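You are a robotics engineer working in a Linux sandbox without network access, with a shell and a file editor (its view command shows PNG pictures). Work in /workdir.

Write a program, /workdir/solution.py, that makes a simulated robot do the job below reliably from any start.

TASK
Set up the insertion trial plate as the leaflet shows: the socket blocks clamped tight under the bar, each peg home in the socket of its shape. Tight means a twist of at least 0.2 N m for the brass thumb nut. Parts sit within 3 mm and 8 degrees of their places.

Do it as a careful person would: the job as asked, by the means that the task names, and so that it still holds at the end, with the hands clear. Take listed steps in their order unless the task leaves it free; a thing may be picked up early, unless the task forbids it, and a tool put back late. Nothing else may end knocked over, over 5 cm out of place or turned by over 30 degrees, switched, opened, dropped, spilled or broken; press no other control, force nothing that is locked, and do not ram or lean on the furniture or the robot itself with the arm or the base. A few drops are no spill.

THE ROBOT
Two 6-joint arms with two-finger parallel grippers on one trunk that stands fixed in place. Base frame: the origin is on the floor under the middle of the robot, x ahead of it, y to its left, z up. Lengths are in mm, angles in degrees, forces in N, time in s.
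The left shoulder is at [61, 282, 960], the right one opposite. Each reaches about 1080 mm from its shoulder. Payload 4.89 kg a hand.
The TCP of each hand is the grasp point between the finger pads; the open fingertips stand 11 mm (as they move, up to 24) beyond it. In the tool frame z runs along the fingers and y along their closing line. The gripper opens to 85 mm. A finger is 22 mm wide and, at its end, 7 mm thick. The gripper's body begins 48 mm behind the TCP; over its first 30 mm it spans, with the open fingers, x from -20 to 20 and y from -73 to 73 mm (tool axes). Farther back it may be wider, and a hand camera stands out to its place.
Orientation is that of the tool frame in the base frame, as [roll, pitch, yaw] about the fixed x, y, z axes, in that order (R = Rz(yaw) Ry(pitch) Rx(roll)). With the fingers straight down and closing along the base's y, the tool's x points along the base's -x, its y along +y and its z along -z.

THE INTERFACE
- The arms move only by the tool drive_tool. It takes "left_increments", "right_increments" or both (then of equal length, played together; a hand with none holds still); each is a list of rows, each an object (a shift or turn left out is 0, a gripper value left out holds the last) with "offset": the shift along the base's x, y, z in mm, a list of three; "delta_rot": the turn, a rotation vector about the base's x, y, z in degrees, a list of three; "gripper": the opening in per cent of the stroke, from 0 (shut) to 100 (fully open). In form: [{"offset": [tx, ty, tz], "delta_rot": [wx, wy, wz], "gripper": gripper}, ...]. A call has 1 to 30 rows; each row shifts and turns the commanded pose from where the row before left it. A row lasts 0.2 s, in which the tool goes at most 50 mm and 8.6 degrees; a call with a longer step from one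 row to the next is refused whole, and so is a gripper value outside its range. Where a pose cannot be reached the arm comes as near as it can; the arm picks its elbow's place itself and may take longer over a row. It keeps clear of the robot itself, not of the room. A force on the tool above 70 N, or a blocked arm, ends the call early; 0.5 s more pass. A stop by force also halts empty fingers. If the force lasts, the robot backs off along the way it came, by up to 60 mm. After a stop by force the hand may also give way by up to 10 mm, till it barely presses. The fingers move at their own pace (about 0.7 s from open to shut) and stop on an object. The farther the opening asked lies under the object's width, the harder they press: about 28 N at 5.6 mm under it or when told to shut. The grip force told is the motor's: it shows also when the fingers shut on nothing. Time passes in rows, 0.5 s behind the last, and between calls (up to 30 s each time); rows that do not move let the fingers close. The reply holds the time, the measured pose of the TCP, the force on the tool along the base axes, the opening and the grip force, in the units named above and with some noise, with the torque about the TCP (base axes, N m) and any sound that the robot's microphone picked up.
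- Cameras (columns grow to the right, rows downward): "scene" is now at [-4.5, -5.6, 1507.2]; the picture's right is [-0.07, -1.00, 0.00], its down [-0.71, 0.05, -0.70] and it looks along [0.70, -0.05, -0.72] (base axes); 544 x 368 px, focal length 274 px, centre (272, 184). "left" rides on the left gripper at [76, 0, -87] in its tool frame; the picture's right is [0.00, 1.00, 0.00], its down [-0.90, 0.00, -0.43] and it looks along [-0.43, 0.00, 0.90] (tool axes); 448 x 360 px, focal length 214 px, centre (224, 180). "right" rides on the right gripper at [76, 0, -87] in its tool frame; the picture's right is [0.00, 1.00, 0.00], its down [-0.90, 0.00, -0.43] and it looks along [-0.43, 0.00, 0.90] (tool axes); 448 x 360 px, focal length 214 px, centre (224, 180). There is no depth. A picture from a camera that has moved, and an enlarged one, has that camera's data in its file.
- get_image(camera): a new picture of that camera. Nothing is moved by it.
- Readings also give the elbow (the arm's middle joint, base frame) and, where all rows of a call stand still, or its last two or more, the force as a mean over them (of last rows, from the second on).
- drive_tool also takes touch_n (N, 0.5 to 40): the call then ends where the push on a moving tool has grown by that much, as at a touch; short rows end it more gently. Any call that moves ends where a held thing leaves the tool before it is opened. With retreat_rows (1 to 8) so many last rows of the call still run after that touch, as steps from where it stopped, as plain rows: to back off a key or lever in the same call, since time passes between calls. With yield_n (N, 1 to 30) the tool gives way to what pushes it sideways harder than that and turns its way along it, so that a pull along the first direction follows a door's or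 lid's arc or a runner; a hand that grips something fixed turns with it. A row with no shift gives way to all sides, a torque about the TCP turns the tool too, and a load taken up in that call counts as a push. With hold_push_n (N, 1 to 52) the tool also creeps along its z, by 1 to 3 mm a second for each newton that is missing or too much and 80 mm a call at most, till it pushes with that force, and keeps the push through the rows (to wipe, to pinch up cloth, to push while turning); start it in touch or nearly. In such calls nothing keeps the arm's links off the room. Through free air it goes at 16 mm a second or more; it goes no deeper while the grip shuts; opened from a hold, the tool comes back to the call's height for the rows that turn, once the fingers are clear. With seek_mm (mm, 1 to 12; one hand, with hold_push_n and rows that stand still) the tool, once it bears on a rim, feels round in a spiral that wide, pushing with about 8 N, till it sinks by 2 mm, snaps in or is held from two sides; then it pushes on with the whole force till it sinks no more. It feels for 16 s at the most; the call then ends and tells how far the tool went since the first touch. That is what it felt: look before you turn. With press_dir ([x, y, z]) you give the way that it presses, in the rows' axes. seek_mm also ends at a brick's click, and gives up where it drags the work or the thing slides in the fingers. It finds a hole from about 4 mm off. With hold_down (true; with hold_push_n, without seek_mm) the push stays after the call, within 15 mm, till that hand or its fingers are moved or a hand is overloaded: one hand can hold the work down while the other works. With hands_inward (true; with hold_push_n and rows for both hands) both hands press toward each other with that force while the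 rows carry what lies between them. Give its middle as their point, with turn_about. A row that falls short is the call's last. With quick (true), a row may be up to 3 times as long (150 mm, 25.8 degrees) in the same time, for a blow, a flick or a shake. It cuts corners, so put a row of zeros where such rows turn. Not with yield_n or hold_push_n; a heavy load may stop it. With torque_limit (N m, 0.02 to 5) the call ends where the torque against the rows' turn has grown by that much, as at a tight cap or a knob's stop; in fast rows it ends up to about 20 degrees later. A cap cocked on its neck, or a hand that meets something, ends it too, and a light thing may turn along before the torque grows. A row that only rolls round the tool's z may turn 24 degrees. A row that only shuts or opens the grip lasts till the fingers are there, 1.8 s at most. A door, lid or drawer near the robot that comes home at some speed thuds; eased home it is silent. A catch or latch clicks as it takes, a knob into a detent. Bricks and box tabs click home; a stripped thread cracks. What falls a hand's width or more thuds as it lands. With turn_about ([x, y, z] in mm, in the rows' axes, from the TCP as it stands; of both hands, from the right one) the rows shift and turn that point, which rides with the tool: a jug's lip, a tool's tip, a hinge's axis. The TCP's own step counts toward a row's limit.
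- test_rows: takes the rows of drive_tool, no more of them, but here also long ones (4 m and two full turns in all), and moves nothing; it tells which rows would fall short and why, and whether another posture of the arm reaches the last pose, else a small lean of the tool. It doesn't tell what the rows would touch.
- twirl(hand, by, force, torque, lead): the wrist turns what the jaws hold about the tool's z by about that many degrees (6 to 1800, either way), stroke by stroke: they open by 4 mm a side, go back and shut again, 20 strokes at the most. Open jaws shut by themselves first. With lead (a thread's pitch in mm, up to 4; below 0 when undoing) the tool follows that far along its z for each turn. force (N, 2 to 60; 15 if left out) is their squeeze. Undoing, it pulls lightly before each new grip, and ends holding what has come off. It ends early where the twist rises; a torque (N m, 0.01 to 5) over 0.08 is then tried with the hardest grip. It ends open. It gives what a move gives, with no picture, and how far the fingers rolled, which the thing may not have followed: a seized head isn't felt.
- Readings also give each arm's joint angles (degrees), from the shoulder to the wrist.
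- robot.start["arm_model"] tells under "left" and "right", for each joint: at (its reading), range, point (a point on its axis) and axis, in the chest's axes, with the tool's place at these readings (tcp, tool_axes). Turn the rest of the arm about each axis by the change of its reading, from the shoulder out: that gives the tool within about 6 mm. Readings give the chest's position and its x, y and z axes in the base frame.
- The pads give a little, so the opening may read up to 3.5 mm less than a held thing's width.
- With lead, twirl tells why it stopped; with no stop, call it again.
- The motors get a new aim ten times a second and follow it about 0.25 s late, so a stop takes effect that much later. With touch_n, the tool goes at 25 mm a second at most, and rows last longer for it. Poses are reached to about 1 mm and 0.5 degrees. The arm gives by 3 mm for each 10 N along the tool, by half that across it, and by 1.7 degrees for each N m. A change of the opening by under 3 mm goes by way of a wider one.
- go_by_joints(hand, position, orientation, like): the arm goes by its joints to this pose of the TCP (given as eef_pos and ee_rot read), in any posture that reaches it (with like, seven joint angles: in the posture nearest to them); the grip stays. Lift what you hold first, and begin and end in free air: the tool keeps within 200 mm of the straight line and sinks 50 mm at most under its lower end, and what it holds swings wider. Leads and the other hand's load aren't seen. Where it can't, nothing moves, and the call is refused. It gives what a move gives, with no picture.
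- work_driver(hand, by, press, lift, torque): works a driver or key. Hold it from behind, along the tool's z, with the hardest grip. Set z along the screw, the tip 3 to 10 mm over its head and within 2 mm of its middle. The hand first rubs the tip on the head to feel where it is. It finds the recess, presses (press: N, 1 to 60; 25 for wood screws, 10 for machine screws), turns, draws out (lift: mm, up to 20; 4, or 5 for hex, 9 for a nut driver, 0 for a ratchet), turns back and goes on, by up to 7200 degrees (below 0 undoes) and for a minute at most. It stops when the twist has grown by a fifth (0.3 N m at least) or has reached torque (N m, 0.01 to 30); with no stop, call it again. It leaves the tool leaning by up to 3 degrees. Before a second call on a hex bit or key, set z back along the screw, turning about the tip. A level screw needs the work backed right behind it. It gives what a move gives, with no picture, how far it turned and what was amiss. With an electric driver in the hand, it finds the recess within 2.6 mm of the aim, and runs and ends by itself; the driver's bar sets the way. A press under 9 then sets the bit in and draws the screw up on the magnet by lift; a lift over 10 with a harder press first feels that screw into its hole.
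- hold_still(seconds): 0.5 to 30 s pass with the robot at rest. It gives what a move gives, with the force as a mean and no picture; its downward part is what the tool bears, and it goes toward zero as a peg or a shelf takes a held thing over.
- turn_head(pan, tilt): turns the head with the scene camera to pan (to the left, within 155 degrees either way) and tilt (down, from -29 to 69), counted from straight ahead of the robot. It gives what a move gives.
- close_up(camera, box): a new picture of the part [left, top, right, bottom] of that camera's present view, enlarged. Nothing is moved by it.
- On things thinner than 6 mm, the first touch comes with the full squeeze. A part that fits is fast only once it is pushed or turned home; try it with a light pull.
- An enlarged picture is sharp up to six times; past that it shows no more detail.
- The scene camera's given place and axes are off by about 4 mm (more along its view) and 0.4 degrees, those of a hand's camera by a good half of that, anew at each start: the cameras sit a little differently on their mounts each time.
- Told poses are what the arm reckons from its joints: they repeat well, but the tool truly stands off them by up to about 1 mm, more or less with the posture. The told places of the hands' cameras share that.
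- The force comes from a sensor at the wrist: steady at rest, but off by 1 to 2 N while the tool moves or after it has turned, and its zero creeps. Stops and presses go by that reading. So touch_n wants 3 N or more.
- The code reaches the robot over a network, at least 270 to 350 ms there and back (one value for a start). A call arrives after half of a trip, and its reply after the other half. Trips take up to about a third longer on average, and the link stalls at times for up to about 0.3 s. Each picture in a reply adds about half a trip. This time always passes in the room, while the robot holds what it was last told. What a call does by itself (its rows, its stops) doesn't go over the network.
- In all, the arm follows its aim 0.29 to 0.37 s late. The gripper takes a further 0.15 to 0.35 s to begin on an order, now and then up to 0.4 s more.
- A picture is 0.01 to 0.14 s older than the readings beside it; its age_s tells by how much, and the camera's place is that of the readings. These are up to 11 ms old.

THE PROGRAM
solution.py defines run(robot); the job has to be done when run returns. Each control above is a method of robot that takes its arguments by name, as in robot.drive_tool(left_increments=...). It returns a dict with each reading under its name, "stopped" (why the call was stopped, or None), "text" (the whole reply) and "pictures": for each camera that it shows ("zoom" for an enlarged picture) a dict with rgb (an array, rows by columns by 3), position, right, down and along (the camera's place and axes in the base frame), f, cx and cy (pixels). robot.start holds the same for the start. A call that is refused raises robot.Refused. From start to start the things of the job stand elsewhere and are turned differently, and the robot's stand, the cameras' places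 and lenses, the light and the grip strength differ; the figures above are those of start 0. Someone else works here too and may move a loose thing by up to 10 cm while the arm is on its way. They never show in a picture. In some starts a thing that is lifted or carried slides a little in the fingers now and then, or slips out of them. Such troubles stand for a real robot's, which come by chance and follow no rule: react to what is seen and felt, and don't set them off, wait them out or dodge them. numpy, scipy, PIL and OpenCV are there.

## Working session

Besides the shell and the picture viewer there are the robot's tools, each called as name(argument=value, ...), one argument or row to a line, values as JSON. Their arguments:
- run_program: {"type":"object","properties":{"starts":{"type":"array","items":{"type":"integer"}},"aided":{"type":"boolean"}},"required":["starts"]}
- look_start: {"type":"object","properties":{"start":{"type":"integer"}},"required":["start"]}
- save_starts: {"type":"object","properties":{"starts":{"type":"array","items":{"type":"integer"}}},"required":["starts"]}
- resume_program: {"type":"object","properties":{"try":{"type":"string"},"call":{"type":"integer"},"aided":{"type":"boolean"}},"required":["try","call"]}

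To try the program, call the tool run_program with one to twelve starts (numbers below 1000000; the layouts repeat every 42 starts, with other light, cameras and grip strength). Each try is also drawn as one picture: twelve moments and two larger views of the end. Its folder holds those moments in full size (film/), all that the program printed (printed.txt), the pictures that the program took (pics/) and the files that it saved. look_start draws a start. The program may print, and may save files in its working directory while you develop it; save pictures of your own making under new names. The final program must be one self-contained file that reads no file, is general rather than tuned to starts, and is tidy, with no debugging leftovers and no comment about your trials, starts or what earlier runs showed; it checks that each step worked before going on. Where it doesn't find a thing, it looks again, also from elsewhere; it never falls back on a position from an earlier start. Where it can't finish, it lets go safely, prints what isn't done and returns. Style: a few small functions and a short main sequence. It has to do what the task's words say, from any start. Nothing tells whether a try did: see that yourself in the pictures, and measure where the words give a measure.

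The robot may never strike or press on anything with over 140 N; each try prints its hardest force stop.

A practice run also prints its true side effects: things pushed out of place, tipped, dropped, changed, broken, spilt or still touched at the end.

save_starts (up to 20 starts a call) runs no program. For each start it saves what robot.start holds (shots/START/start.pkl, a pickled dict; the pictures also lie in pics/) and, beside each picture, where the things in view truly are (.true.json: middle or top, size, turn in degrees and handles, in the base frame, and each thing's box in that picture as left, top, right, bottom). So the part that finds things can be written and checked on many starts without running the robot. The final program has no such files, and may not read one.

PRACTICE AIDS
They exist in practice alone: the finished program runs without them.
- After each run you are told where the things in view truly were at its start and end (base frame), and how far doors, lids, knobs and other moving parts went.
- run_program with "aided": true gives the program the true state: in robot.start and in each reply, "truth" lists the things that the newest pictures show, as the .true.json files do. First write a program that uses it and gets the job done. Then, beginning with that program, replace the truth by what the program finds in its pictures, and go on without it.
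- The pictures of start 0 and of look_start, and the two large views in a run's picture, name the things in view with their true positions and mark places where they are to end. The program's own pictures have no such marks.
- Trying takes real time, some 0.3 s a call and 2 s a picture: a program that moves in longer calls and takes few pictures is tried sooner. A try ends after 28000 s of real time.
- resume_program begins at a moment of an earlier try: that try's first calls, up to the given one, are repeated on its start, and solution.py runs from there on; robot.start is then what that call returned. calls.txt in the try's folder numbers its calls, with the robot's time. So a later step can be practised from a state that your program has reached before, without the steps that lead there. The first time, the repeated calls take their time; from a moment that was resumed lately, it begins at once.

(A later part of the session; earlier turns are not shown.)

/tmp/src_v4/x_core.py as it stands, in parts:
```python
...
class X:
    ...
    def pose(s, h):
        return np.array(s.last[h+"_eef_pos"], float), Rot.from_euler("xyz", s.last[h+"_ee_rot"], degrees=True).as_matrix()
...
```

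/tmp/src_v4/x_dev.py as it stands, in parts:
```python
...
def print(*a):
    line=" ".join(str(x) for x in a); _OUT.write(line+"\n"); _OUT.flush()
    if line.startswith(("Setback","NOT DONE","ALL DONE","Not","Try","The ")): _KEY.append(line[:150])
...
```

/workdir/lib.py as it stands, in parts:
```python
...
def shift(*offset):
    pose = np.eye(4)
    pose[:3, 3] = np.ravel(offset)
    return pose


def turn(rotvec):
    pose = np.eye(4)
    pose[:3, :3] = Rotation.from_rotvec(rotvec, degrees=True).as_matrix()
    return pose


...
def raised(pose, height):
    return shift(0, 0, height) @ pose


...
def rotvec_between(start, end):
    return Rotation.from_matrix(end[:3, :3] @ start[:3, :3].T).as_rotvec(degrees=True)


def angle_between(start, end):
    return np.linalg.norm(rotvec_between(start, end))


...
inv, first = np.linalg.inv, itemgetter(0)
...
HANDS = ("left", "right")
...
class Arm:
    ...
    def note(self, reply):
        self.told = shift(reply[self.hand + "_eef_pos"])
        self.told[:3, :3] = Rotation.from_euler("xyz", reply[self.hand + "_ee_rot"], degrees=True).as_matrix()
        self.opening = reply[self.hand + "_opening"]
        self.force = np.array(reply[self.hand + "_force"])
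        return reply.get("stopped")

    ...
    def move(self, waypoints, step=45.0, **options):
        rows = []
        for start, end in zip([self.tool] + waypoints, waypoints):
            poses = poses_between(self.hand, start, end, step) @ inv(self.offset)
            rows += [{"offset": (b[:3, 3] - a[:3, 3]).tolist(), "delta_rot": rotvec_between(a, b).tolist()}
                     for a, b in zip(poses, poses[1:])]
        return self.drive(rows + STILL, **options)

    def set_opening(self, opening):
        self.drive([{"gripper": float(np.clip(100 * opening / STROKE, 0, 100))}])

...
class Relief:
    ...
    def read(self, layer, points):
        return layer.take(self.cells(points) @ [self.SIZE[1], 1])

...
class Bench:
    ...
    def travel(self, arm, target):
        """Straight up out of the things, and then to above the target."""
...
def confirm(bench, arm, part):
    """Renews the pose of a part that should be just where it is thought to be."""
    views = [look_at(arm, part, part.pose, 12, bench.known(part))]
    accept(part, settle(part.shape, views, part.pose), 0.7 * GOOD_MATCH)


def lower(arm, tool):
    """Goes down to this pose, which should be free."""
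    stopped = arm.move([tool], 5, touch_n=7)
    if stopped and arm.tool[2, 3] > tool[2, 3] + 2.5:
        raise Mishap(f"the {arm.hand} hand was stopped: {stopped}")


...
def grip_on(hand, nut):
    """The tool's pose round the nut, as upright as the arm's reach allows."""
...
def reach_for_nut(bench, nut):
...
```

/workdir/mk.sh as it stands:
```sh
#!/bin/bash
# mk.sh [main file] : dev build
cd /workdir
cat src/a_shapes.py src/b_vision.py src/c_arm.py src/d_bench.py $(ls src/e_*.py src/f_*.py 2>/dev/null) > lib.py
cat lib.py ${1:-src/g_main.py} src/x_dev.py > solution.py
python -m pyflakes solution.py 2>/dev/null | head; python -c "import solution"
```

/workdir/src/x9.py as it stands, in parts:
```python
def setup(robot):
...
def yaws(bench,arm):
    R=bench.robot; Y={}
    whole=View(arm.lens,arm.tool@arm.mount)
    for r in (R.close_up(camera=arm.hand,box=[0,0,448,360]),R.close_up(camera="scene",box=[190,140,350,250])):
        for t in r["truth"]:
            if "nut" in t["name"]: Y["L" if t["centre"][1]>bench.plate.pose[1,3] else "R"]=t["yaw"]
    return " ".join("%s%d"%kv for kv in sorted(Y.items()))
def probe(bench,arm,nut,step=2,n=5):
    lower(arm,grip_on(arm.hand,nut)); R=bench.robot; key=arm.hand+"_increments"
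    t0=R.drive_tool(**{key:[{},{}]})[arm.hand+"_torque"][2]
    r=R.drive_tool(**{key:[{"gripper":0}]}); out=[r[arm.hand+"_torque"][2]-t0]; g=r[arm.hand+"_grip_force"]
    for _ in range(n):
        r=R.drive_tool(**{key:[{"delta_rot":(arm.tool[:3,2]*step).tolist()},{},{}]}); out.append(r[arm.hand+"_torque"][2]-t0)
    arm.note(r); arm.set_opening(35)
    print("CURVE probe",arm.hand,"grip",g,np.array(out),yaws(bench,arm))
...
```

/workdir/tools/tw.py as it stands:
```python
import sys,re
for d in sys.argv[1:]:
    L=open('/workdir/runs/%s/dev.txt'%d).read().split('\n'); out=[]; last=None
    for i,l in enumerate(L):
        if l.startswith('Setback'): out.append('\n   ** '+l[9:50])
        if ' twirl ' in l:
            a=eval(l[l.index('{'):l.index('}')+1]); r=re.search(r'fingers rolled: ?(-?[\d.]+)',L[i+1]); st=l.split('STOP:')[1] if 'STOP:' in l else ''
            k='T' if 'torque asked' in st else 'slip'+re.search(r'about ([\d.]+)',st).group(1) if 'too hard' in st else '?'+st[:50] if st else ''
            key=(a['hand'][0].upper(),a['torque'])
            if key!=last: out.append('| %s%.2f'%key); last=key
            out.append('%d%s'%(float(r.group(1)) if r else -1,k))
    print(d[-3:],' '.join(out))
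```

resume_program(
  try="022_start138",
  call=274,
  aided=true,
)

```text
start 138: the program ran to its end; ended at 1793 s after 237 calls; force stops 0; side effects: none; picture: runs/023_start138/film.png
truly, at the start (base frame, mm): red socket block middle [622.0, -70.0, 757.0], turned -124.0 degrees; arch peg middle [698.0, -371.0, 770.0], turned 4.0 degrees; green socket block middle [931.0, 187.0, 757.0], turned 168.0 degrees; oval peg middle [792.0, -529.0, 774.0], turned -33.0 degrees; yellow socket block middle [942.0, -114.0, 757.0], turned 165.0 degrees; keystone peg middle [750.0, -9.0, 770.0], turned 169.0 degrees; purple socket block middle [756.0, 130.0, 757.0], turned 114.0 degrees; diamond peg middle [801.0, -309.0, 770.0], turned -150.0 degrees; clamp bar middle [701.0, -118.0, 760.0], turned -85.0 degrees; brass thumb nut middle [621.0, -253.0, 747.0], turned 34.0 degrees; brass thumb nut middle [969.0, -274.0, 747.0], turned 13.0 degrees
truly, at the end (base frame, mm): red socket block middle [841.0, -4.0, 763.0], turned -91.0 degrees; arch peg middle [698.0, -371.0, 770.0], turned 4.0 degrees; green socket block middle [841.0, -68.0, 763.0], turned -91.0 degrees; yellow socket block middle [841.0, -132.0, 763.0], turned -91.0 degrees; keystone peg middle [750.0, -9.0, 770.0], turned 169.0 degrees; purple socket block middle [841.0, -196.0, 763.0], turned -91.0 degrees; diamond peg middle [801.0, -309.0, 770.0], turned -150.0 degrees; clamp bar middle [863.0, -100.0, 780.0], turned -90.0 degrees; brass thumb nut middle [864.0, 46.0, 779.0], turned -96.0 degrees; brass thumb nut middle [864.0, -246.0, 779.0], turned -36.0 degrees; peg holder middle [784.0, -455.0, 749.0], turned -83.0 degrees; leaflet middle [1131.0, -127.0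, 873.0], turned -88.0 degrees
 cpu 12 s
```

```bash
cd /workdir; grep "CURVE\|OFFSET" runs/023_start138/dev.txt | cut -c1-170
```

```text
OFFSET left [ 837.34 -100.6    -0.11] [-0.83 -0.37  0.  ]
OFFSET right [836.62 -99.59   0.16] [-1.86 -0.16  0.  ]
CURVE left before L-100 R31
CURVE    0.28 rolled 160.0 strokes 2  L100 R31
CURVE    0.28 rolled 160.0 strokes 2  L-56 R31
CURVE    0.28 rolled 160.0 strokes 2  L-115 R36
CURVE    0.28 rolled 160.0 strokes 2  L-128 R45
CURVE right before L-128 R45
CURVE    0.28 rolled 160.0 strokes 3  L-123 R-6
CURVE    0.28 rolled 35.0 strokes 2 the twist at the wrist rose to the torque asked for L-121 R-9
CURVE    0.28 rolled 160.0 strokes 3  L-119 R-19
CURVE    0.28 rolled 160.0 strokes 3  L-114 R-27
CURVE left before L-114 R-27
CURVE    0.28 rolled 160.0 strokes 2  L-118 R-24
CURVE    0.28 rolled 160.0 strokes 3  L-122 R-14
CURVE    0.28 rolled 160.0 strokes 2  L-126 R-4
CURVE    0.28 rolled 160.0 strokes 2  L-131 R4
CURVE right before L-131 R4
CURVE    0.28 rolled 160.0 strokes 3  L-124 R-10
CURVE    0.28 rolled 160.0 strokes 4  L-121 R-24
CURVE    0.28 rolled 160.0 strokes 3  L-117 R-31
CURVE    0.28 rolled 160.0 strokes 3  L-113 R-34
CURVE left before L-113 R-34
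CURVE probe left grip 21.7 [-0.01  0.01 -0.03  0.01  0.12  0.14] L-113 R-32
CURVE right before L-113 R-32
CURVE probe right grip 22.3 [ 0.04  0.09  0.08  0.1   0.   -0.02] L-108 R-33
CURVE left before L-108 R-33
CURVE    0.4 rolled 160.0 strokes 2  L-111 R-32
CURVE    0.4 rolled 160.0 strokes 2  L-114 R-31
CURVE right before L-114 R-31
CURVE    0.4 rolled 160.0 strokes 3  L-108 R-34
CURVE    0.4 rolled 160.0 strokes 3  L-100 R-37
CURVE left before L-100 R-37
CURVE probe left grip 22.2 [0.05 0.11 0.03 0.05 0.09 0.08] L-101 R-35
CURVE right before L-101 R-35
CURVE probe right grip 21.5 [-0.02  0.09  0.08  0.02  0.    0.  ] L-96 R-36
```

```bash
cd /workdir
python - <<'E'
s=open('/workdir/src/x9.py').read(); i=s.index('def probe')
open('/workdir/src/x9.py','w').write(s[:i]+'''
def stroke(bench,arm,nut,q,grip=True,rate=3,n=16):
    R=bench.robot; key=arm.hand+"_increments"
    tool=grip_on(arm.hand,nut)@turn(-25*Z)
    arm.move([tool],5)
    if grip: arm.set_opening(0)
    start=arm.tool; f0=arm.force
    r=R.drive_tool(**{key:[{"delta_rot":(arm.tool[:3,2]*rate).tolist()}]*n},**({"torque_limit":q} if q else {})); st=arm.note(r)
    rolled=angle_between(start,arm.tool); o=arm.opening; f=arm.force
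    arm.set_opening(33)
    print("CURVE   q %.2f rolled %2d %s"%(q,rolled,"STOP" if st else "    "),"T",r[arm.hand+"_torque"][2],"F",f0,f,"o",o,yaws(bench,arm) if grip else "")
    return bool(st)
def run(robot):
    bench=setup(robot); left,right=bench.nuts
    for k,(nut,q) in enumerate([(left,.05),(right,.08),(left,.14),(right,.14)]):
        arm=reach_for_nut(bench,nut); lower(arm,grip_on(arm.hand,nut))
        print("CURVE",arm.hand,"before",yaws(bench,arm))
        if k<2:
            for b in (.02,.04,.06): stroke(bench,arm,nut,b,False)
        slips=0
        for _ in range(22):
            if stroke(bench,arm,nut,q): q+=.03; slips=0
            else: slips+=1
            if slips>=(7 if k==0 else 3): break
''')
E
./mk.sh src/x9.py
```

```text
(no output)
```

resume_program(
  try="022_start138",
  call=274,
  aided=true,
)

```text
start 138: the program ran to its end; ended at 1724 s after 339 calls; force stops 0; side effects: none; picture: runs/024_start138/film.png
truly, at the start (base frame, mm): red socket block middle [622.0, -70.0, 757.0], turned -124.0 degrees; arch peg middle [698.0, -371.0, 770.0], turned 4.0 degrees; green socket block middle [931.0, 187.0, 757.0], turned 168.0 degrees; oval peg middle [792.0, -529.0, 774.0], turned -33.0 degrees; yellow socket block middle [942.0, -114.0, 757.0], turned 165.0 degrees; keystone peg middle [750.0, -9.0, 770.0], turned 169.0 degrees; purple socket block middle [756.0, 130.0, 757.0], turned 114.0 degrees; diamond peg middle [801.0, -309.0, 770.0], turned -150.0 degrees; clamp bar middle [701.0, -118.0, 760.0], turned -85.0 degrees; brass thumb nut middle [621.0, -253.0, 747.0], turned 34.0 degrees; brass thumb nut middle [969.0, -274.0, 747.0], turned 13.0 degrees
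truly, at the end (base frame, mm): red socket block middle [841.0, -4.0, 763.0], turned -91.0 degrees; arch peg middle [698.0, -371.0, 770.0], turned 4.0 degrees; green socket block middle [841.0, -68.0, 763.0], turned -91.0 degrees; yellow socket block middle [841.0, -132.0, 763.0], turned -90.0 degrees; keystone peg middle [750.0, -9.0, 770.0], turned 169.0 degrees; purple socket block middle [841.0, -196.0, 763.0], turned -90.0 degrees; diamond peg middle [801.0, -309.0, 770.0], turned -150.0 degrees; clamp bar middle [863.0, -100.0, 780.0], turned -90.0 degrees; brass thumb nut middle [864.0, 46.0, 779.0], turned -121.0 degrees; brass thumb nut middle [864.0, -246.0, 779.0], turned -21.0 degrees; peg holder middle [784.0, -455.0, 749.0], turned -83.0 degrees; leaflet middle [1131.0, -127.0, 873.0], turned -88.0 degrees
 cpu 8 s
```

```bash
cd /workdir; grep "CURVE" runs/024_start138/dev.txt | cut -c6-130
```

```text
 left before L-100 R31
   q 0.02 rolled 47      T 0.01 F [-1.1 -0.8 -1.4] [0.3 1.1 1.1] o 35.5 
   q 0.04 rolled 47      T 0.01 F [-0.6 -0.1 -0.1] [0.2 0.9 1.3] o 32.9 
   q 0.06 rolled 47      T 0.04 F [ 0.4 -0.9  0. ] [0.5 1.9 1. ] o 32.9 
   q 0.05 rolled 14 STOP T -0.02 F [ 1.3 -1.7  0.4] [ 0.3 -0.4  0.9] o 25.2 L-114 R31
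   q 0.08 rolled  8 STOP T -0.05 F [-0.5 -0.9  0.9] [0.7 0.7 0.1] o 24.5 L-121 R31
   q 0.11 rolled 47      T 0.04 F [ 0.8 -0.1 -0.4] [1.5 1.5 1.1] o 25.2 L-168 R31
   q 0.11 rolled 47      T 0.06 F [ 0.9 -2.5  0.5] [4.  1.4 1.5] o 24.5 L143 R31
   q 0.11 rolled 48      T 0.07 F [ 2.4 -1.  -0.3] [-0.2  1.1  1. ] o 25.2 L95 R31
   q 0.11 rolled 47      T 0.03 F [ 0.3 -1.7  0.3] [1.3 1.6 1.4] o 24.5 L51 R31
   q 0.11 rolled 47      T 0.06 F [ 1.5 -2.   0.3] [-0.2  1.   0.6] o 25.2 L3 R31
   q 0.11 rolled 34 STOP T -0.05 F [ 2.4 -3.1  0.2] [0.7 0.6 0.4] o 24.5 L-26 R31
   q 0.14 rolled 31 STOP T -0.06 F [ 2.  -2.2  0.4] [-0.1  0.6  0.3] o 24.5 L-51 R31
   q 0.17 rolled 20 STOP T -0.07 F [ 0.1 -1.4 -0.4] [0.3 0.7 0.3] o 24.5 L-70 R32
   q 0.20 rolled 41 STOP T -0.07 F [ 1.8 -1.9  0.4] [0.4 0.3 0.8] o 24.5 L-90 R34
   q 0.23 rolled 19 STOP T -0.04 F [ 1.2 -2.3  0.8] [0.4 0.2 0.9] o 24.5 L-96 R36
   q 0.26 rolled 26 STOP T 0.04 F [ 1.  -0.8  0.7] [-1.2  0.4  1.8] o 24.5 L-103 R39
   q 0.29 rolled 47      T 0.17 F [ 0.4 -1.6  0.1] [0.1 0.9 2.3] o 25.2 L-118 R46
   q 0.29 rolled 47      T 0.12 F [ 3.3 -2.9 -0.1] [-0.7  1.2  4.1] o 24.5 L-126 R51
   q 0.29 rolled 47      T 0.06 F [ 0.1 -0.8  1.6] [2.3 4.8 0.4] o 24.7 L-132 R57
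   q 0.29 rolled 47      T 0.07 F [ 0.2 -0.3  0.3] [0.9 4.5 3.3] o 25.2 L-138 R57
   q 0.29 rolled 47      T 0.11 F [-1.1  0.5 -0.2] [-1.   6.1  3.3] o 25.2 L-144 R57
   q 0.29 rolled 47      T 0.16 F [0.1 1.  0.5] [-2.4  7.2  4.9] o 24.7 L-151 R58
   q 0.29 rolled 47      T 0.16 F [ 0.3  2.8 -0.3] [-1.4  6.1  2.4] o 24.5 L-154 R59
 right before L-154 R59
   q 0.02 rolled 48      T -0.05 F [0.4 1.8 2.2] [-0.8 -3.8 -2.5] o 35.5 
   q 0.04 rolled 48      T -0.04 F [-0.3 -0.3 -0.5] [-0.6 -3.7 -2.1] o 32.4 
   q 0.06 rolled 48      T -0.02 F [1.  0.4 0.2] [-1.2 -3.4 -2.4] o 32.4 
   q 0.08 rolled 10 STOP T -0.13 F [ 1.1 -1.4  0.1] [ 0.2 -2.4 -0.2] o 24.5 L-148 R60
   q 0.11 rolled 12 STOP T -0.12 F [-1.  -3.   0.4] [-0.3 -1.6  0.6] o 24.5 L-138 R59
   q 0.14 rolled 14 STOP T -0.05 F [ 1.1 -1.2  0.8] [ 0.2  0.  -0.4] o 24.5 L-135 R57
   q 0.17 rolled 47      T 0.14 F [ 0.3 -1.4  1.4] [ 0.1 -0.2 -1.2] o 24.5 L-132 R26
   q 0.17 rolled 17 STOP T -0.12 F [ 0.1 -2.2  1.7] [-0.6 -2.  -1.2] o 24.5 L-130 R23
   q 0.20 rolled 30 STOP T -0.09 F [ 1.1 -2.2  1.5] [-0.8 -1.3 -2. ] o 24.5 L-127 R13
   q 0.23 rolled 47      T 0.07 F [ 0.9 -3.2  1. ] [-0.6 -0.7 -2.4] o 24.7 L-123 R-2
   q 0.23 rolled 48      T 0.01 F [ 0.6 -1.4  0.6] [-0.5 -0.6 -1.2] o 24.5 L-122 R-10
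   q 0.23 rolled 47      T -0.03 F [ 2.1 -2.6 -1.3] [-3.9 -0.3 -1.4] o 24.7 L-121 R-16
 left before L-121 R-16
   q 0.14 rolled 11 STOP T -0.11 F [ 0.5 -1.9 -0.8] [ 0.  -1.4 -0.3] o 24.5 L-121 R-12
   q 0.17 rolled 13 STOP T -0.09 F [ 2.4 -3.2 -0.3] [0.  0.1 1.2] o 24.5 L-122 R-7
   q 0.20 rolled 14 STOP T -0.03 F [ 2.4 -1.8  0.2] [-0.6 -1.   2.2] o 24.5 L-122 R-2
   q 0.23 rolled 15 STOP T -0.01 F [ 0.9 -1.9  1.3] [ 0.7  0.  -0.3] o 24.5 L-123 R3
   q 0.26 rolled 47      T 0.17 F [ 0.8 -0.8 -1.2] [0.2 1.  2.3] o 24.5 L-126 R10
   q 0.26 rolled 47      T 0.06 F [ 0.9 -2.9  2.2] [-0.8  1.4  4.7] o 24.5 L-129 R12
   q 0.26 rolled 47      T -0.01 F [-0.3 -1.4  0.1] [-0.2  4.1  1.5] o 24.7 L-132 R13
 right before L-132 R13
   q 0.14 rolled  4 STOP T 0.0 F [ 3.3 -2.6  0.9] [-0.5 -0.9 -0.3] o 24.7 L-130 R11
   q 0.17 rolled 47      T 0.15 F [ 1.  -2.6  0.7] [-0.1 -2.4 -1. ] o 24.7 L-127 R-1
   q 0.17 rolled 14 STOP T -0.02 F [ 2.  -2.8 -0.3] [ 0.1 -2.1 -1.1] o 24.5 L-125 R-2
   q 0.20 rolled 48      T 0.02 F [ 2.5 -1.9  0.1] [-0.7 -2.3 -1.2] o 24.5 L-123 R-9
   q 0.20 rolled 47      T 0.01 F [ 1.7 -2.7 -0.1] [-1.4 -1.7 -0.8] o 24.7 L-122 R-15
   q 0.20 rolled 47      T 0.06 F [ 3.5 -2.5  0.3] [-0.3 -3.3  0.2] o 25.2 L-121 R-21
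```

```bash
cd /workdir; python - <<'E'
s=open('/workdir/src/x9.py').read(); i=s.index('def stroke')
open('/workdir/src/x9.py','w').write(s[:i]+'''
def both(bench,rows,**opt):
    r=bench.robot.drive_tool(**{h+"_increments":rows[h] for h in HANDS},**opt)
    for arm in bench.arms.values(): arm.note(r)
    return r
def rows_to(arm,tool,n):
    a=arm.tool; rv=rotvec_between(a,tool); P=[shift(a[:3,3]+(tool-a)[:3,3]*k/n)@turn(rv*k/n)@shift(-a[:3,3])@a@inv(arm.offset) for k in range(n+1)]
    return [{"offset":(b[:3,3]-a[:3,3]).tolist(),"delta_rot":rotvec_between(a,b).tolist()} for a,b in zip(P,P[1:])]
def yy(bench):
    Y={}
    for h in HANDS:
        for t in bench.robot.close_up(camera=h,box=[0,0,448,360])["truth"]:
            if "nut" in t["name"]: Y["L" if t["centre"][1]>bench.plate.pose[1,3] else "R"]=t["yaw"]
    return " ".join("%s%d"%kv for kv in sorted(Y.items()))
def run(robot):
    bench=setup(robot); N=dict(zip(HANDS,bench.nuts)); A=bench.arms
    for h in HANDS:
        arm=A[h]; bench.travel(arm,grip_on(h,N[h])); arm.set_opening(35); lower(arm,raised(grip_on(h,N[h]),25)); confirm(bench,arm,N[h]); lower(arm,grip_on(h,N[h]))
    print("CURVE before",yy(bench))
    def stroke(n,hands=HANDS,half=40,**opt):
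        both(bench,{h:rows_to(A[h],grip_on(h,N[h])@turn(-half*Z),10) for h in HANDS})
        both(bench,{h:[{"gripper":0}] for h in HANDS}); S={h:A[h].tool for h in HANDS}
        r=both(bench,{h:rows_to(A[h],grip_on(h,N[h])@turn(half*Z),n) if h in hands else [{}]*n for h in HANDS},**opt)
        rolled=[round(angle_between(S[h],A[h].tool)) for h in HANDS]
        both(bench,{h:[{"gripper":33/.85}] for h in HANDS})
        print("CURVE",n,opt,rolled,"T",[r[h+"_torque"][2] for h in HANDS],[round(float(np.linalg.norm(r[h+"_force"])),1) for h in HANDS],(r["stopped"] or "")[:50],yy(bench))
    for _ in range(10): stroke(10)
    for _ in range(5): stroke(28)
    for _ in range(2): stroke(4)
    for _ in range(2): stroke(28)
    for q in (.2,.24,.28):
        for h in HANDS: stroke(20,[h],torque_limit=q)
    for _ in range(2): stroke(28)
    robot.hold_still(seconds=30); print("CURVE rest",yy(bench))
''')
E
./mk.sh src/x9.py
```

```text
(no output)
```

resume_program(
  try="022_start138",
  call=274,
  aided=true,
)

```text
start 138: the program ran to its end; ended at 1525 s after 212 calls; force stops 0; side effects: none; picture: runs/025_start138/film.png
truly, at the start (base frame, mm): red socket block middle [622.0, -70.0, 757.0], turned -124.0 degrees; arch peg middle [698.0, -371.0, 770.0], turned 4.0 degrees; green socket block middle [931.0, 187.0, 757.0], turned 168.0 degrees; oval peg middle [792.0, -529.0, 774.0], turned -33.0 degrees; yellow socket block middle [942.0, -114.0, 757.0], turned 165.0 degrees; keystone peg middle [750.0, -9.0, 770.0], turned 169.0 degrees; purple socket block middle [756.0, 130.0, 757.0], turned 114.0 degrees; diamond peg middle [801.0, -309.0, 770.0], turned -150.0 degrees; clamp bar middle [701.0, -118.0, 760.0], turned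 -85.0 degrees; brass thumb nut middle [621.0, -253.0, 747.0], turned 34.0 degrees; brass thumb nut middle [969.0, -274.0, 747.0], turned 13.0 degrees
truly, at the end (base frame, mm): red socket block middle [841.0, -4.0, 763.0], turned -91.0 degrees; arch peg middle [698.0, -371.0, 770.0], turned 4.0 degrees; green socket block middle [841.0, -68.0, 763.0], turned -91.0 degrees; yellow socket block middle [841.0, -132.0, 763.0], turned -91.0 degrees; keystone peg middle [750.0, -9.0, 770.0], turned 169.0 degrees; purple socket block middle [841.0, -196.0, 763.0], turned -90.0 degrees; diamond peg middle [801.0, -309.0, 770.0], turned -150.0 degrees; clamp bar middle [863.0, -100.0, 780.0], turned -90.0 degrees; brass thumb nut middle [864.0, 46.0, 779.0], turned -102.0 degrees; brass thumb nut middle [864.0, -246.0, 779.0], turned -80.0 degrees; peg holder middle [784.0, -455.0, 749.0], turned -83.0 degrees; leaflet middle [1131.0, -127.0, 873.0], turned -88.0 degrees
 cpu 7 s
```

```bash
cd /workdir; grep "CURVE" runs/025_start138/dev.txt | cut -c6-150
```

```text
 before L-100 R31
 10 {} [79, 80] T [0.05, 0.01] [5.8, 6.3]  L-176 R18
 10 {} [80, 80] T [0.05, 0.0] [4.9, 4.6]  L104 R-53
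 10 {} [80, 80] T [0.0, -0.1] [2.2, 2.2]  L35 R-67
 10 {} [80, 80] T [0.16, 0.06] [1.1, 4.9]  L-23 R-70
 10 {} [80, 79] T [0.27, 0.11] [1.9, 4.3]  L-50 R-72
 10 {} [80, 79] T [0.08, 0.06] [0.5, 5.0]  L-57 R-72
 10 {} [80, 79] T [0.07, 0.1] [2.3, 2.6]  L-61 R-73
 10 {} [80, 80] T [0.08, 0.11] [2.1, 7.3]  L-66 R-73
 10 {} [80, 79] T [0.1, 0.13] [2.1, 3.8]  L-70 R-74
 10 {} [80, 79] T [0.13, 0.11] [1.5, 4.5]  L-73 R-74
 28 {} [79, 80] T [0.17, 0.14] [6.6, 4.0]  L-79 R-76
 28 {} [79, 79] T [0.18, 0.15] [1.8, 3.3]  L-83 R-77
 28 {} [81, 79] T [-0.01, 0.09] [4.9, 2.8]  L-87 R-77
 28 {} [80, 79] T [0.04, 0.14] [4.2, 3.4]  L-91 R-78
 28 {} [80, 80] T [0.03, 0.14] [2.9, 3.7]  L-95 R-78
 4 {} [79, 80] T [0.1, 0.16] [1.6, 5.3]  L-96 R-78
 4 {} [80, 80] T [0.06, 0.1] [4.3, 4.7]  L-96 R-78
 28 {} [80, 79] T [0.1, 0.1] [1.5, 3.3]  L-100 R-79
 28 {} [80, 79] T [0.05, 0.04] [3.7, 3.7]  L-103 R-79
 20 {'torque_limit': 0.2} [8, 0] T [-0.03, -0.03] [1.9, 3.0] stopped in row 4 (left hand): the torque grew by t L-101 R-79
 20 {'torque_limit': 0.2} [0, 17] T [-0.01, -0.04] [2.8, 4.2] stopped in row 6 (right hand): the torque grew by  L-99 R-79
 20 {'torque_limit': 0.24} [6, 0] T [0.04, -0.01] [3.3, 5.1] stopped in row 3 (left hand): the torque grew by t L-98 R-79
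 20 {'torque_limit': 0.24} [0, 17] T [0.09, 0.08] [0.6, 4.0] stopped in row 6 (right hand): the torque grew by  L-97 R-79
 20 {'torque_limit': 0.28} [68, 0] T [0.01, -0.02] [2.5, 2.1] stopped in row 19 (left hand): the torque grew by  L-100 R-79
 20 {'torque_limit': 0.28} [0, 79] T [0.0, 0.08] [3.6, 9.9]  L-96 R-79
 28 {} [80, 79] T [0.03, 0.1] [3.2, 6.2]  L-100 R-80
 28 {} [79, 80] T [0.08, 0.1] [8.1, 5.6]  L-102 R-80
 rest L-102 R-80
```

```bash
cd /workdir && cat mk.sh && wc -l src/*.py && cat src/f_work.py
```

```text
#!/bin/bash
# mk.sh [main file] : dev build
cd /workdir
cat src/a_shapes.py src/b_vision.py src/c_arm.py src/d_bench.py $(ls src/e_*.py src/f_*.py 2>/dev/null) > lib.py
cat lib.py ${1:-src/g_main.py} src/x_dev.py > solution.py
python -m pyflakes solution.py 2>/dev/null | head; python -c "import solution"
  346 src/a_shapes.py
  281 src/b_vision.py
  157 src/c_arm.py
  410 src/d_bench.py
  117 src/e_plan.py
  293 src/f_work.py
   13 src/g_main.py
   23 src/x1.py
   34 src/x2.py
   24 src/x3.py
   42 src/x4.py
    8 src/x5.py
   16 src/x6.py
   42 src/x7.py
   43 src/x8.py
   54 src/x9.py
   37 src/x_core.py
   83 src/x_dev.py
 2023 total

# ------------------------------------------------------------------ handling parts

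PUSH = {"hold_push_n": 10, "press_dir": [0, 0, -1]}


def look_at(arm, part, pose, margin, things):
    radius = np.linalg.norm(np.ptp(part.shape.corners, axis=0)) / 2
    return arm.look(part.shape.middle(pose), min(radius + margin, 150), things)


def accept(part, found, least):
    score, pose = found
    if score < least:
        part.lose()
        raise Mishap(f"the {part.name} isn't where it should be")
    part.pose = part.shape.nearest_twin(pose, part.pose)


def look_again(bench, arm, part):
    """Renews the pose of a loose part that should lie under the hand."""
    views = [look_at(arm, part, part.pose, 22, bench.known(part))]
    accept(part, find_again(bench, part, views, part.pose), GOOD_MATCH)


def confirm(bench, arm, part):
    """Renews the pose of a part that should be just where it is thought to be."""
    views = [look_at(arm, part, part.pose, 12, bench.known(part))]
    accept(part, settle(part.shape, views, part.pose), 0.7 * GOOD_MATCH)


def lower(arm, tool):
    """Goes down to this pose, which should be free."""
    stopped = arm.move([tool], 5, touch_n=7)
    if stopped and arm.tool[2, 3] > tool[2, 3] + 2.5:
        raise Mishap(f"the {arm.hand} hand was stopped: {stopped}")


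def pick(bench, part, goals, rough):
    """Takes up the part. Returns the arm, the part's next pose, and whether that is a goal."""
    for _ in range(3):
        planned, move = part.pose, plan_move(bench, part, goals, rough)
        if move is None:
            raise Mishap(f"no grasp takes the {part.name} where it has to go")
        hand, grasp, target, arrives = move
        arm = bench.go_over(hand, part.pose @ grasp.tool)
        look_again(bench, arm, part)
        if part.is_near(planned, 3, 4):
            break
    arm.set_opening(grasp.width + 2 * GAP)
    lower(arm, raised(part.pose @ grasp.tool, 32))
    confirm(bench, arm, part)
    lower(arm, part.pose @ grasp.tool)
    arm.set_opening(0)
    if not -(11 if rough else 4.5) < arm.opening - grasp.width < (6 if rough else 2.5):
        arm.set_opening(grasp.width + 2 * GAP)
        raise Mishap(f"the fingers missed the {part.name}")
    arm.load, arm.load_pose, arm.load_width = part, inv(grasp.tool), arm.opening
    part.lose()
    return arm, target, arrives


def check_hold(bench, arm):
    """Renews the pose of the held part in the fingers, where it may have slid. Returns the view."""
    part, expected = arm.load, arm.tool @ arm.load_pose
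    view = look_at(arm, part, expected, 25, bench.known(part.seat))
    expected, closing = arm.tool @ arm.load_pose, arm.tool[:3, 1]
    pads = frame(apply(arm.tool, 12 * Z), closing, unit(Z - closing[2] * closing))
    same = fit(part.shape, [view], expected, pads, (1.2, 0.6, 0.1, 0.4, 1.2, 0.4))
    slid = fit(part.shape, [view], expected, pads, (9, 0.6, 9, 0.4, 14, 0.4))
    score, pose = slid if slid[0] > same[0] + 0.06 else same
    if score > 0.7 * GOOD_MATCH:
        arm.load_pose = inv(arm.tool) @ pose
    view.cover(part.shape.solids, arm.tool @ arm.load_pose)
    return view


def bring(bench, arm, target, height):
    """Takes the held part to this height over the target. Returns a view of both."""
    bench.travel(arm, target @ inv(arm.load_pose))
    check_hold(bench, arm)
    arm.load.last = raised(target, arm.load.thread)
    lower(arm, raised(target, height) @ inv(arm.load_pose))
    return check_hold(bench, arm)


def release(bench, arm, pose):
    arm.set_opening(arm.opening + 2 * GAP)
    arm.load.pose, arm.load = pose, None
    bench.go_over(arm.hand, arm.tool)


def put_down(bench, arm, target):
    part = arm.load
    bring(bench, arm, target, 9)
    arm.move([raised(target, -7) @ inv(arm.load_pose)], 2.5, touch_n=5)
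    release(bench, arm, target)
    look_again(bench, arm, part)


def fit_in(bench, arm, target):
    """Pushes the held part into its seat; if it stays on the rim, it feels for the way in."""
    part, seat = arm.load, arm.load.seat
    view = bring(bench, arm, target, part.depth + 7)
    _, seen = fit(seat.shape, [view], seat.pose, shift(target[:3, 3]), (2.2, 2.2, 0.1, 0.1, 0.1, 0.6))
    tool = raised(seen @ inv(seat.pose) @ target, part.thread) @ inv(arm.load_pose)
    arm.move([raised(tool, part.depth - part.thread + 3), tool], 2.5, touch_n=8)
    arm.drive(3 * STILL, **PUSH)
    if arm.tool[2, 3] > tool[2, 3] + 1.8:
        arm.drive(3 * STILL, **PUSH, seek_mm=3)
    if arm.tool[2, 3] > tool[2, 3] + min(0.55 * (part.depth - part.thread), 7):
        raise Mishap(f"the {part.name} didn't go in")
    release(bench, arm, raised(target, part.thread))
    confirm(bench, arm, part)


def carry(bench, part, goals, deliver):
    """Takes the part to one of the goals, by way of the table if one grasp can't do it all."""
    for _ in range(4):
        arm, target, arrives = pick(bench, part, goals, rough=deliver is put_down)
        (deliver if arrives else put_down)(bench, arm, target)
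        if arrives:
            return
    raise Mishap(f"the {part.name} gets no nearer to its place")


def set_aside(bench, part):
    """Stands the part upright on a free spot. Loose parts that leave no room for the hand go first."""
    gaps = [(other.distance(apply(part.pose, part.shape.hull)).min(), other) for other in bench.loose()]
    for other in [part] + [other for gap, other in sorted(gaps, key=first) if gap < 70 and other is not part]:
        goals = stopovers(bench, other.shape, [np.eye(4)])
        if plan_move(bench, other, goals, rough=True):
            return carry(bench, other, goals, put_down)
    raise Mishap(f"the hands can't get at the {part.name}")


def let_go(bench, arm):
    """Puts what the hand still holds down on a free spot, or notes where it has fallen."""
    if arm.load and arm.opening > arm.load_width / 2:
        relief, grasp = Relief(bench.known()), Grasp(inv(arm.load_pose), round(arm.opening))
        poses = stopovers(bench, arm.load.shape, [np.eye(4)] + arm.load.shape.fallen)
        costs = grasp_costs([grasp], poses)[:, 0, HANDS.index(arm.hand)]
        costs += [min(relief.cost(pose @ grasp.tool, grasp.width), 99) for pose in poses]
        put_down(bench, arm, poses[costs.argmin()])
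    elif arm.load:
        way = (arm.tool - arm.load.last)[:3, 3] * [1, 1, 0]
        arm.load.last = shift(unit(way) * max(0, np.linalg.norm(way) - 70)) @ arm.load.last
    arm.load = None


# ------------------------------------------------------------------ the steps

PATIENCE = 14   # so many tries in a row may bring the job no further
SNUG, TIGHT = 0.1, (0.28, 0.25, 0.23)   # N m; a lesser twist is asked for only if the fingers slip


def calibrate(bench):
    for hand in HANDS:
        for x, y in ((720, 200), (660, 420), (760, 0)):
            if bench.go_over(hand, tool_pose([x, y * SIDE[hand], 900])).calibrate():
                break


def is_in_the_way(bench, other, part):
    """Whether that other part lies on the plate, or where the fingers have to turn this one."""
    points = apply(other.pose, other.shape.hull) * [1, 1, 0] + (TABLE_Z + 3) * Z
    by_stud = part in bench.nuts and np.linalg.norm((points - part.goal[:3, 3])[:, :2], axis=1).min() < 38
    return by_stud or bench.plate.distance(points).min() < -1


def install(bench, part):
    """One step nearer: clears the part's place, stands it where it can be gripped, or fits it."""
    goals = [part.goal @ twin for twin in part.shape.twins]
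    in_the_way = [other for other in bench.loose() if other is not part and is_in_the_way(bench, other, part)]
    if in_the_way or not part.upright or not plan_move(bench, part, goals, rough=False):
        return set_aside(bench, (in_the_way + [part])[0])
    carry(bench, part, goals, fit_in)
    if not part.home:
        raise Mishap(f"the {part.name} doesn't sit right")


def grip_on(hand, nut):
    """The tool's pose round the nut, as upright as the arm's reach allows."""
    outward = unit((nut.middle - shoulder(hand)) * [1, 1, 0])
    for lean in range(16):
        tool = tool_pose(nut.pose[:3, 3] + 10 * Z, lean * np.cross(outward, Z)) @ shift(0, 0, 6.5 - lean / 3 - fingertip(25))
        if reachable(hand, raised(tool, nut.goal[2, 3] + nut.thread - nut.pose[2, 3])):
            break
    return tool


def reach_for_nut(bench, nut):
    hand = HANDS[int(nut.middle[1] < 0)]
    arm = bench.go_over(hand, grip_on(hand, nut))
    arm.set_opening(25 + 2 * GAP)
    lower(arm, raised(grip_on(hand, nut), 25))
    confirm(bench, arm, nut)
    return arm


def screw(arm, nut, by, torque):
    """Turns the nut on by so many degrees or till the torque. Returns how far, and whether it was reached."""
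    lower(arm, grip_on(arm.hand, nut))
    rolled, stopped = arm.twirl(by, torque)
    nut.pose = raised(nut.pose, -min(THREAD_PITCH * rolled / 360, nut.pose[2, 3] - nut.goal[2, 3]))
    if stopped and "twist" not in stopped and "too hard" not in stopped:
        raise Mishap(f"the {arm.hand} hand was stopped: {stopped}")
    return rolled, "torque asked for" in stopped


def run_down(bench, nut):
    """Turns the nut down to just above the bar."""
    def turns_left():
        return (nut.pose[2, 3] - nut.goal[2, 3] - 0.5) / THREAD_PITCH

    arm = reach_for_nut(bench, nut) if turns_left() > 0.1 else None
    while turns_left() > 0.1:
        rolled, reached = screw(arm, nut, 360 * min(turns_left(), 1), SNUG)
        if turns_left() > 1 and (reached or rolled < 6):
            raise Mishap(f"the {nut.name} doesn't turn freely")


def tighten(bench, nut, torque):
    """Returns how far the fingers turned till the nut held this torque, or None if it never did."""
    arm, total = reach_for_nut(bench, nut), 0
    for _ in range(3):
        rolled, reached = screw(arm, nut, 240, torque)
        total += rolled
        if reached and (rolled < 20 or torque == SNUG):
            return total
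    return None


def clamp(bench):
    """One nut tightened alone would lever the bar up, so they take turns till neither gives."""
    left, right = bench.nuts
    for nut in (left, right):
        run_down(bench, nut)
    tighten(bench, right, SNUG)
    slips, before = 0, None
    for nut in (left, right) * 4:
        turned = tighten(bench, nut, TIGHT[min(slips, len(TIGHT) - 1)])
        if None not in (before, turned) and turned < 30:
            bench.clamped = True
            return
        slips, before = slips + (turned is None), turned
    raise Mishap("the nuts don't get tight")


def undone(bench):
    """The steps still to do, in the leaflet's order, as (name, part)."""
    steps = [(f"fit the {part.name}", part) for part in bench.parts if not part.home]
    if not bench.clamped:
        steps.insert(sum(part not in bench.pegs for _, part in steps), ("tighten the nuts", None))
    return steps


def next_step(bench):
    part = undone(bench)[0][1]
    if part is None:
        clamp(bench)
    elif part.pose is not None and part.seat.pose is not None:
        install(bench, part)
    else:
        survey(bench)
        for thing in (part.seat, part):
            if thing.pose is None:
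                raise Mishap(f"the {thing.name} isn't to be seen")


def recover(bench):
    """After a mishap the hands are emptied, and all that is loose is looked at anew."""
    for arm in bench.arms.values():
        let_go(bench, arm)
    for thing in [bench.holder] + bench.loose() + bench.blocks * (not bench.bar.home):
        thing.lose()
    survey(bench)


def withdraw(bench):
    for hand, arm in bench.arms.items():
        let_go(bench, arm)
        bench.park(hand)


def attempt(step, bench):
    """Tells whether the step went through."""
    try:
        step(bench)
    except (Mishap, bench.robot.Refused) as mishap:
        print("Setback:", mishap)
        return False
    return True
```

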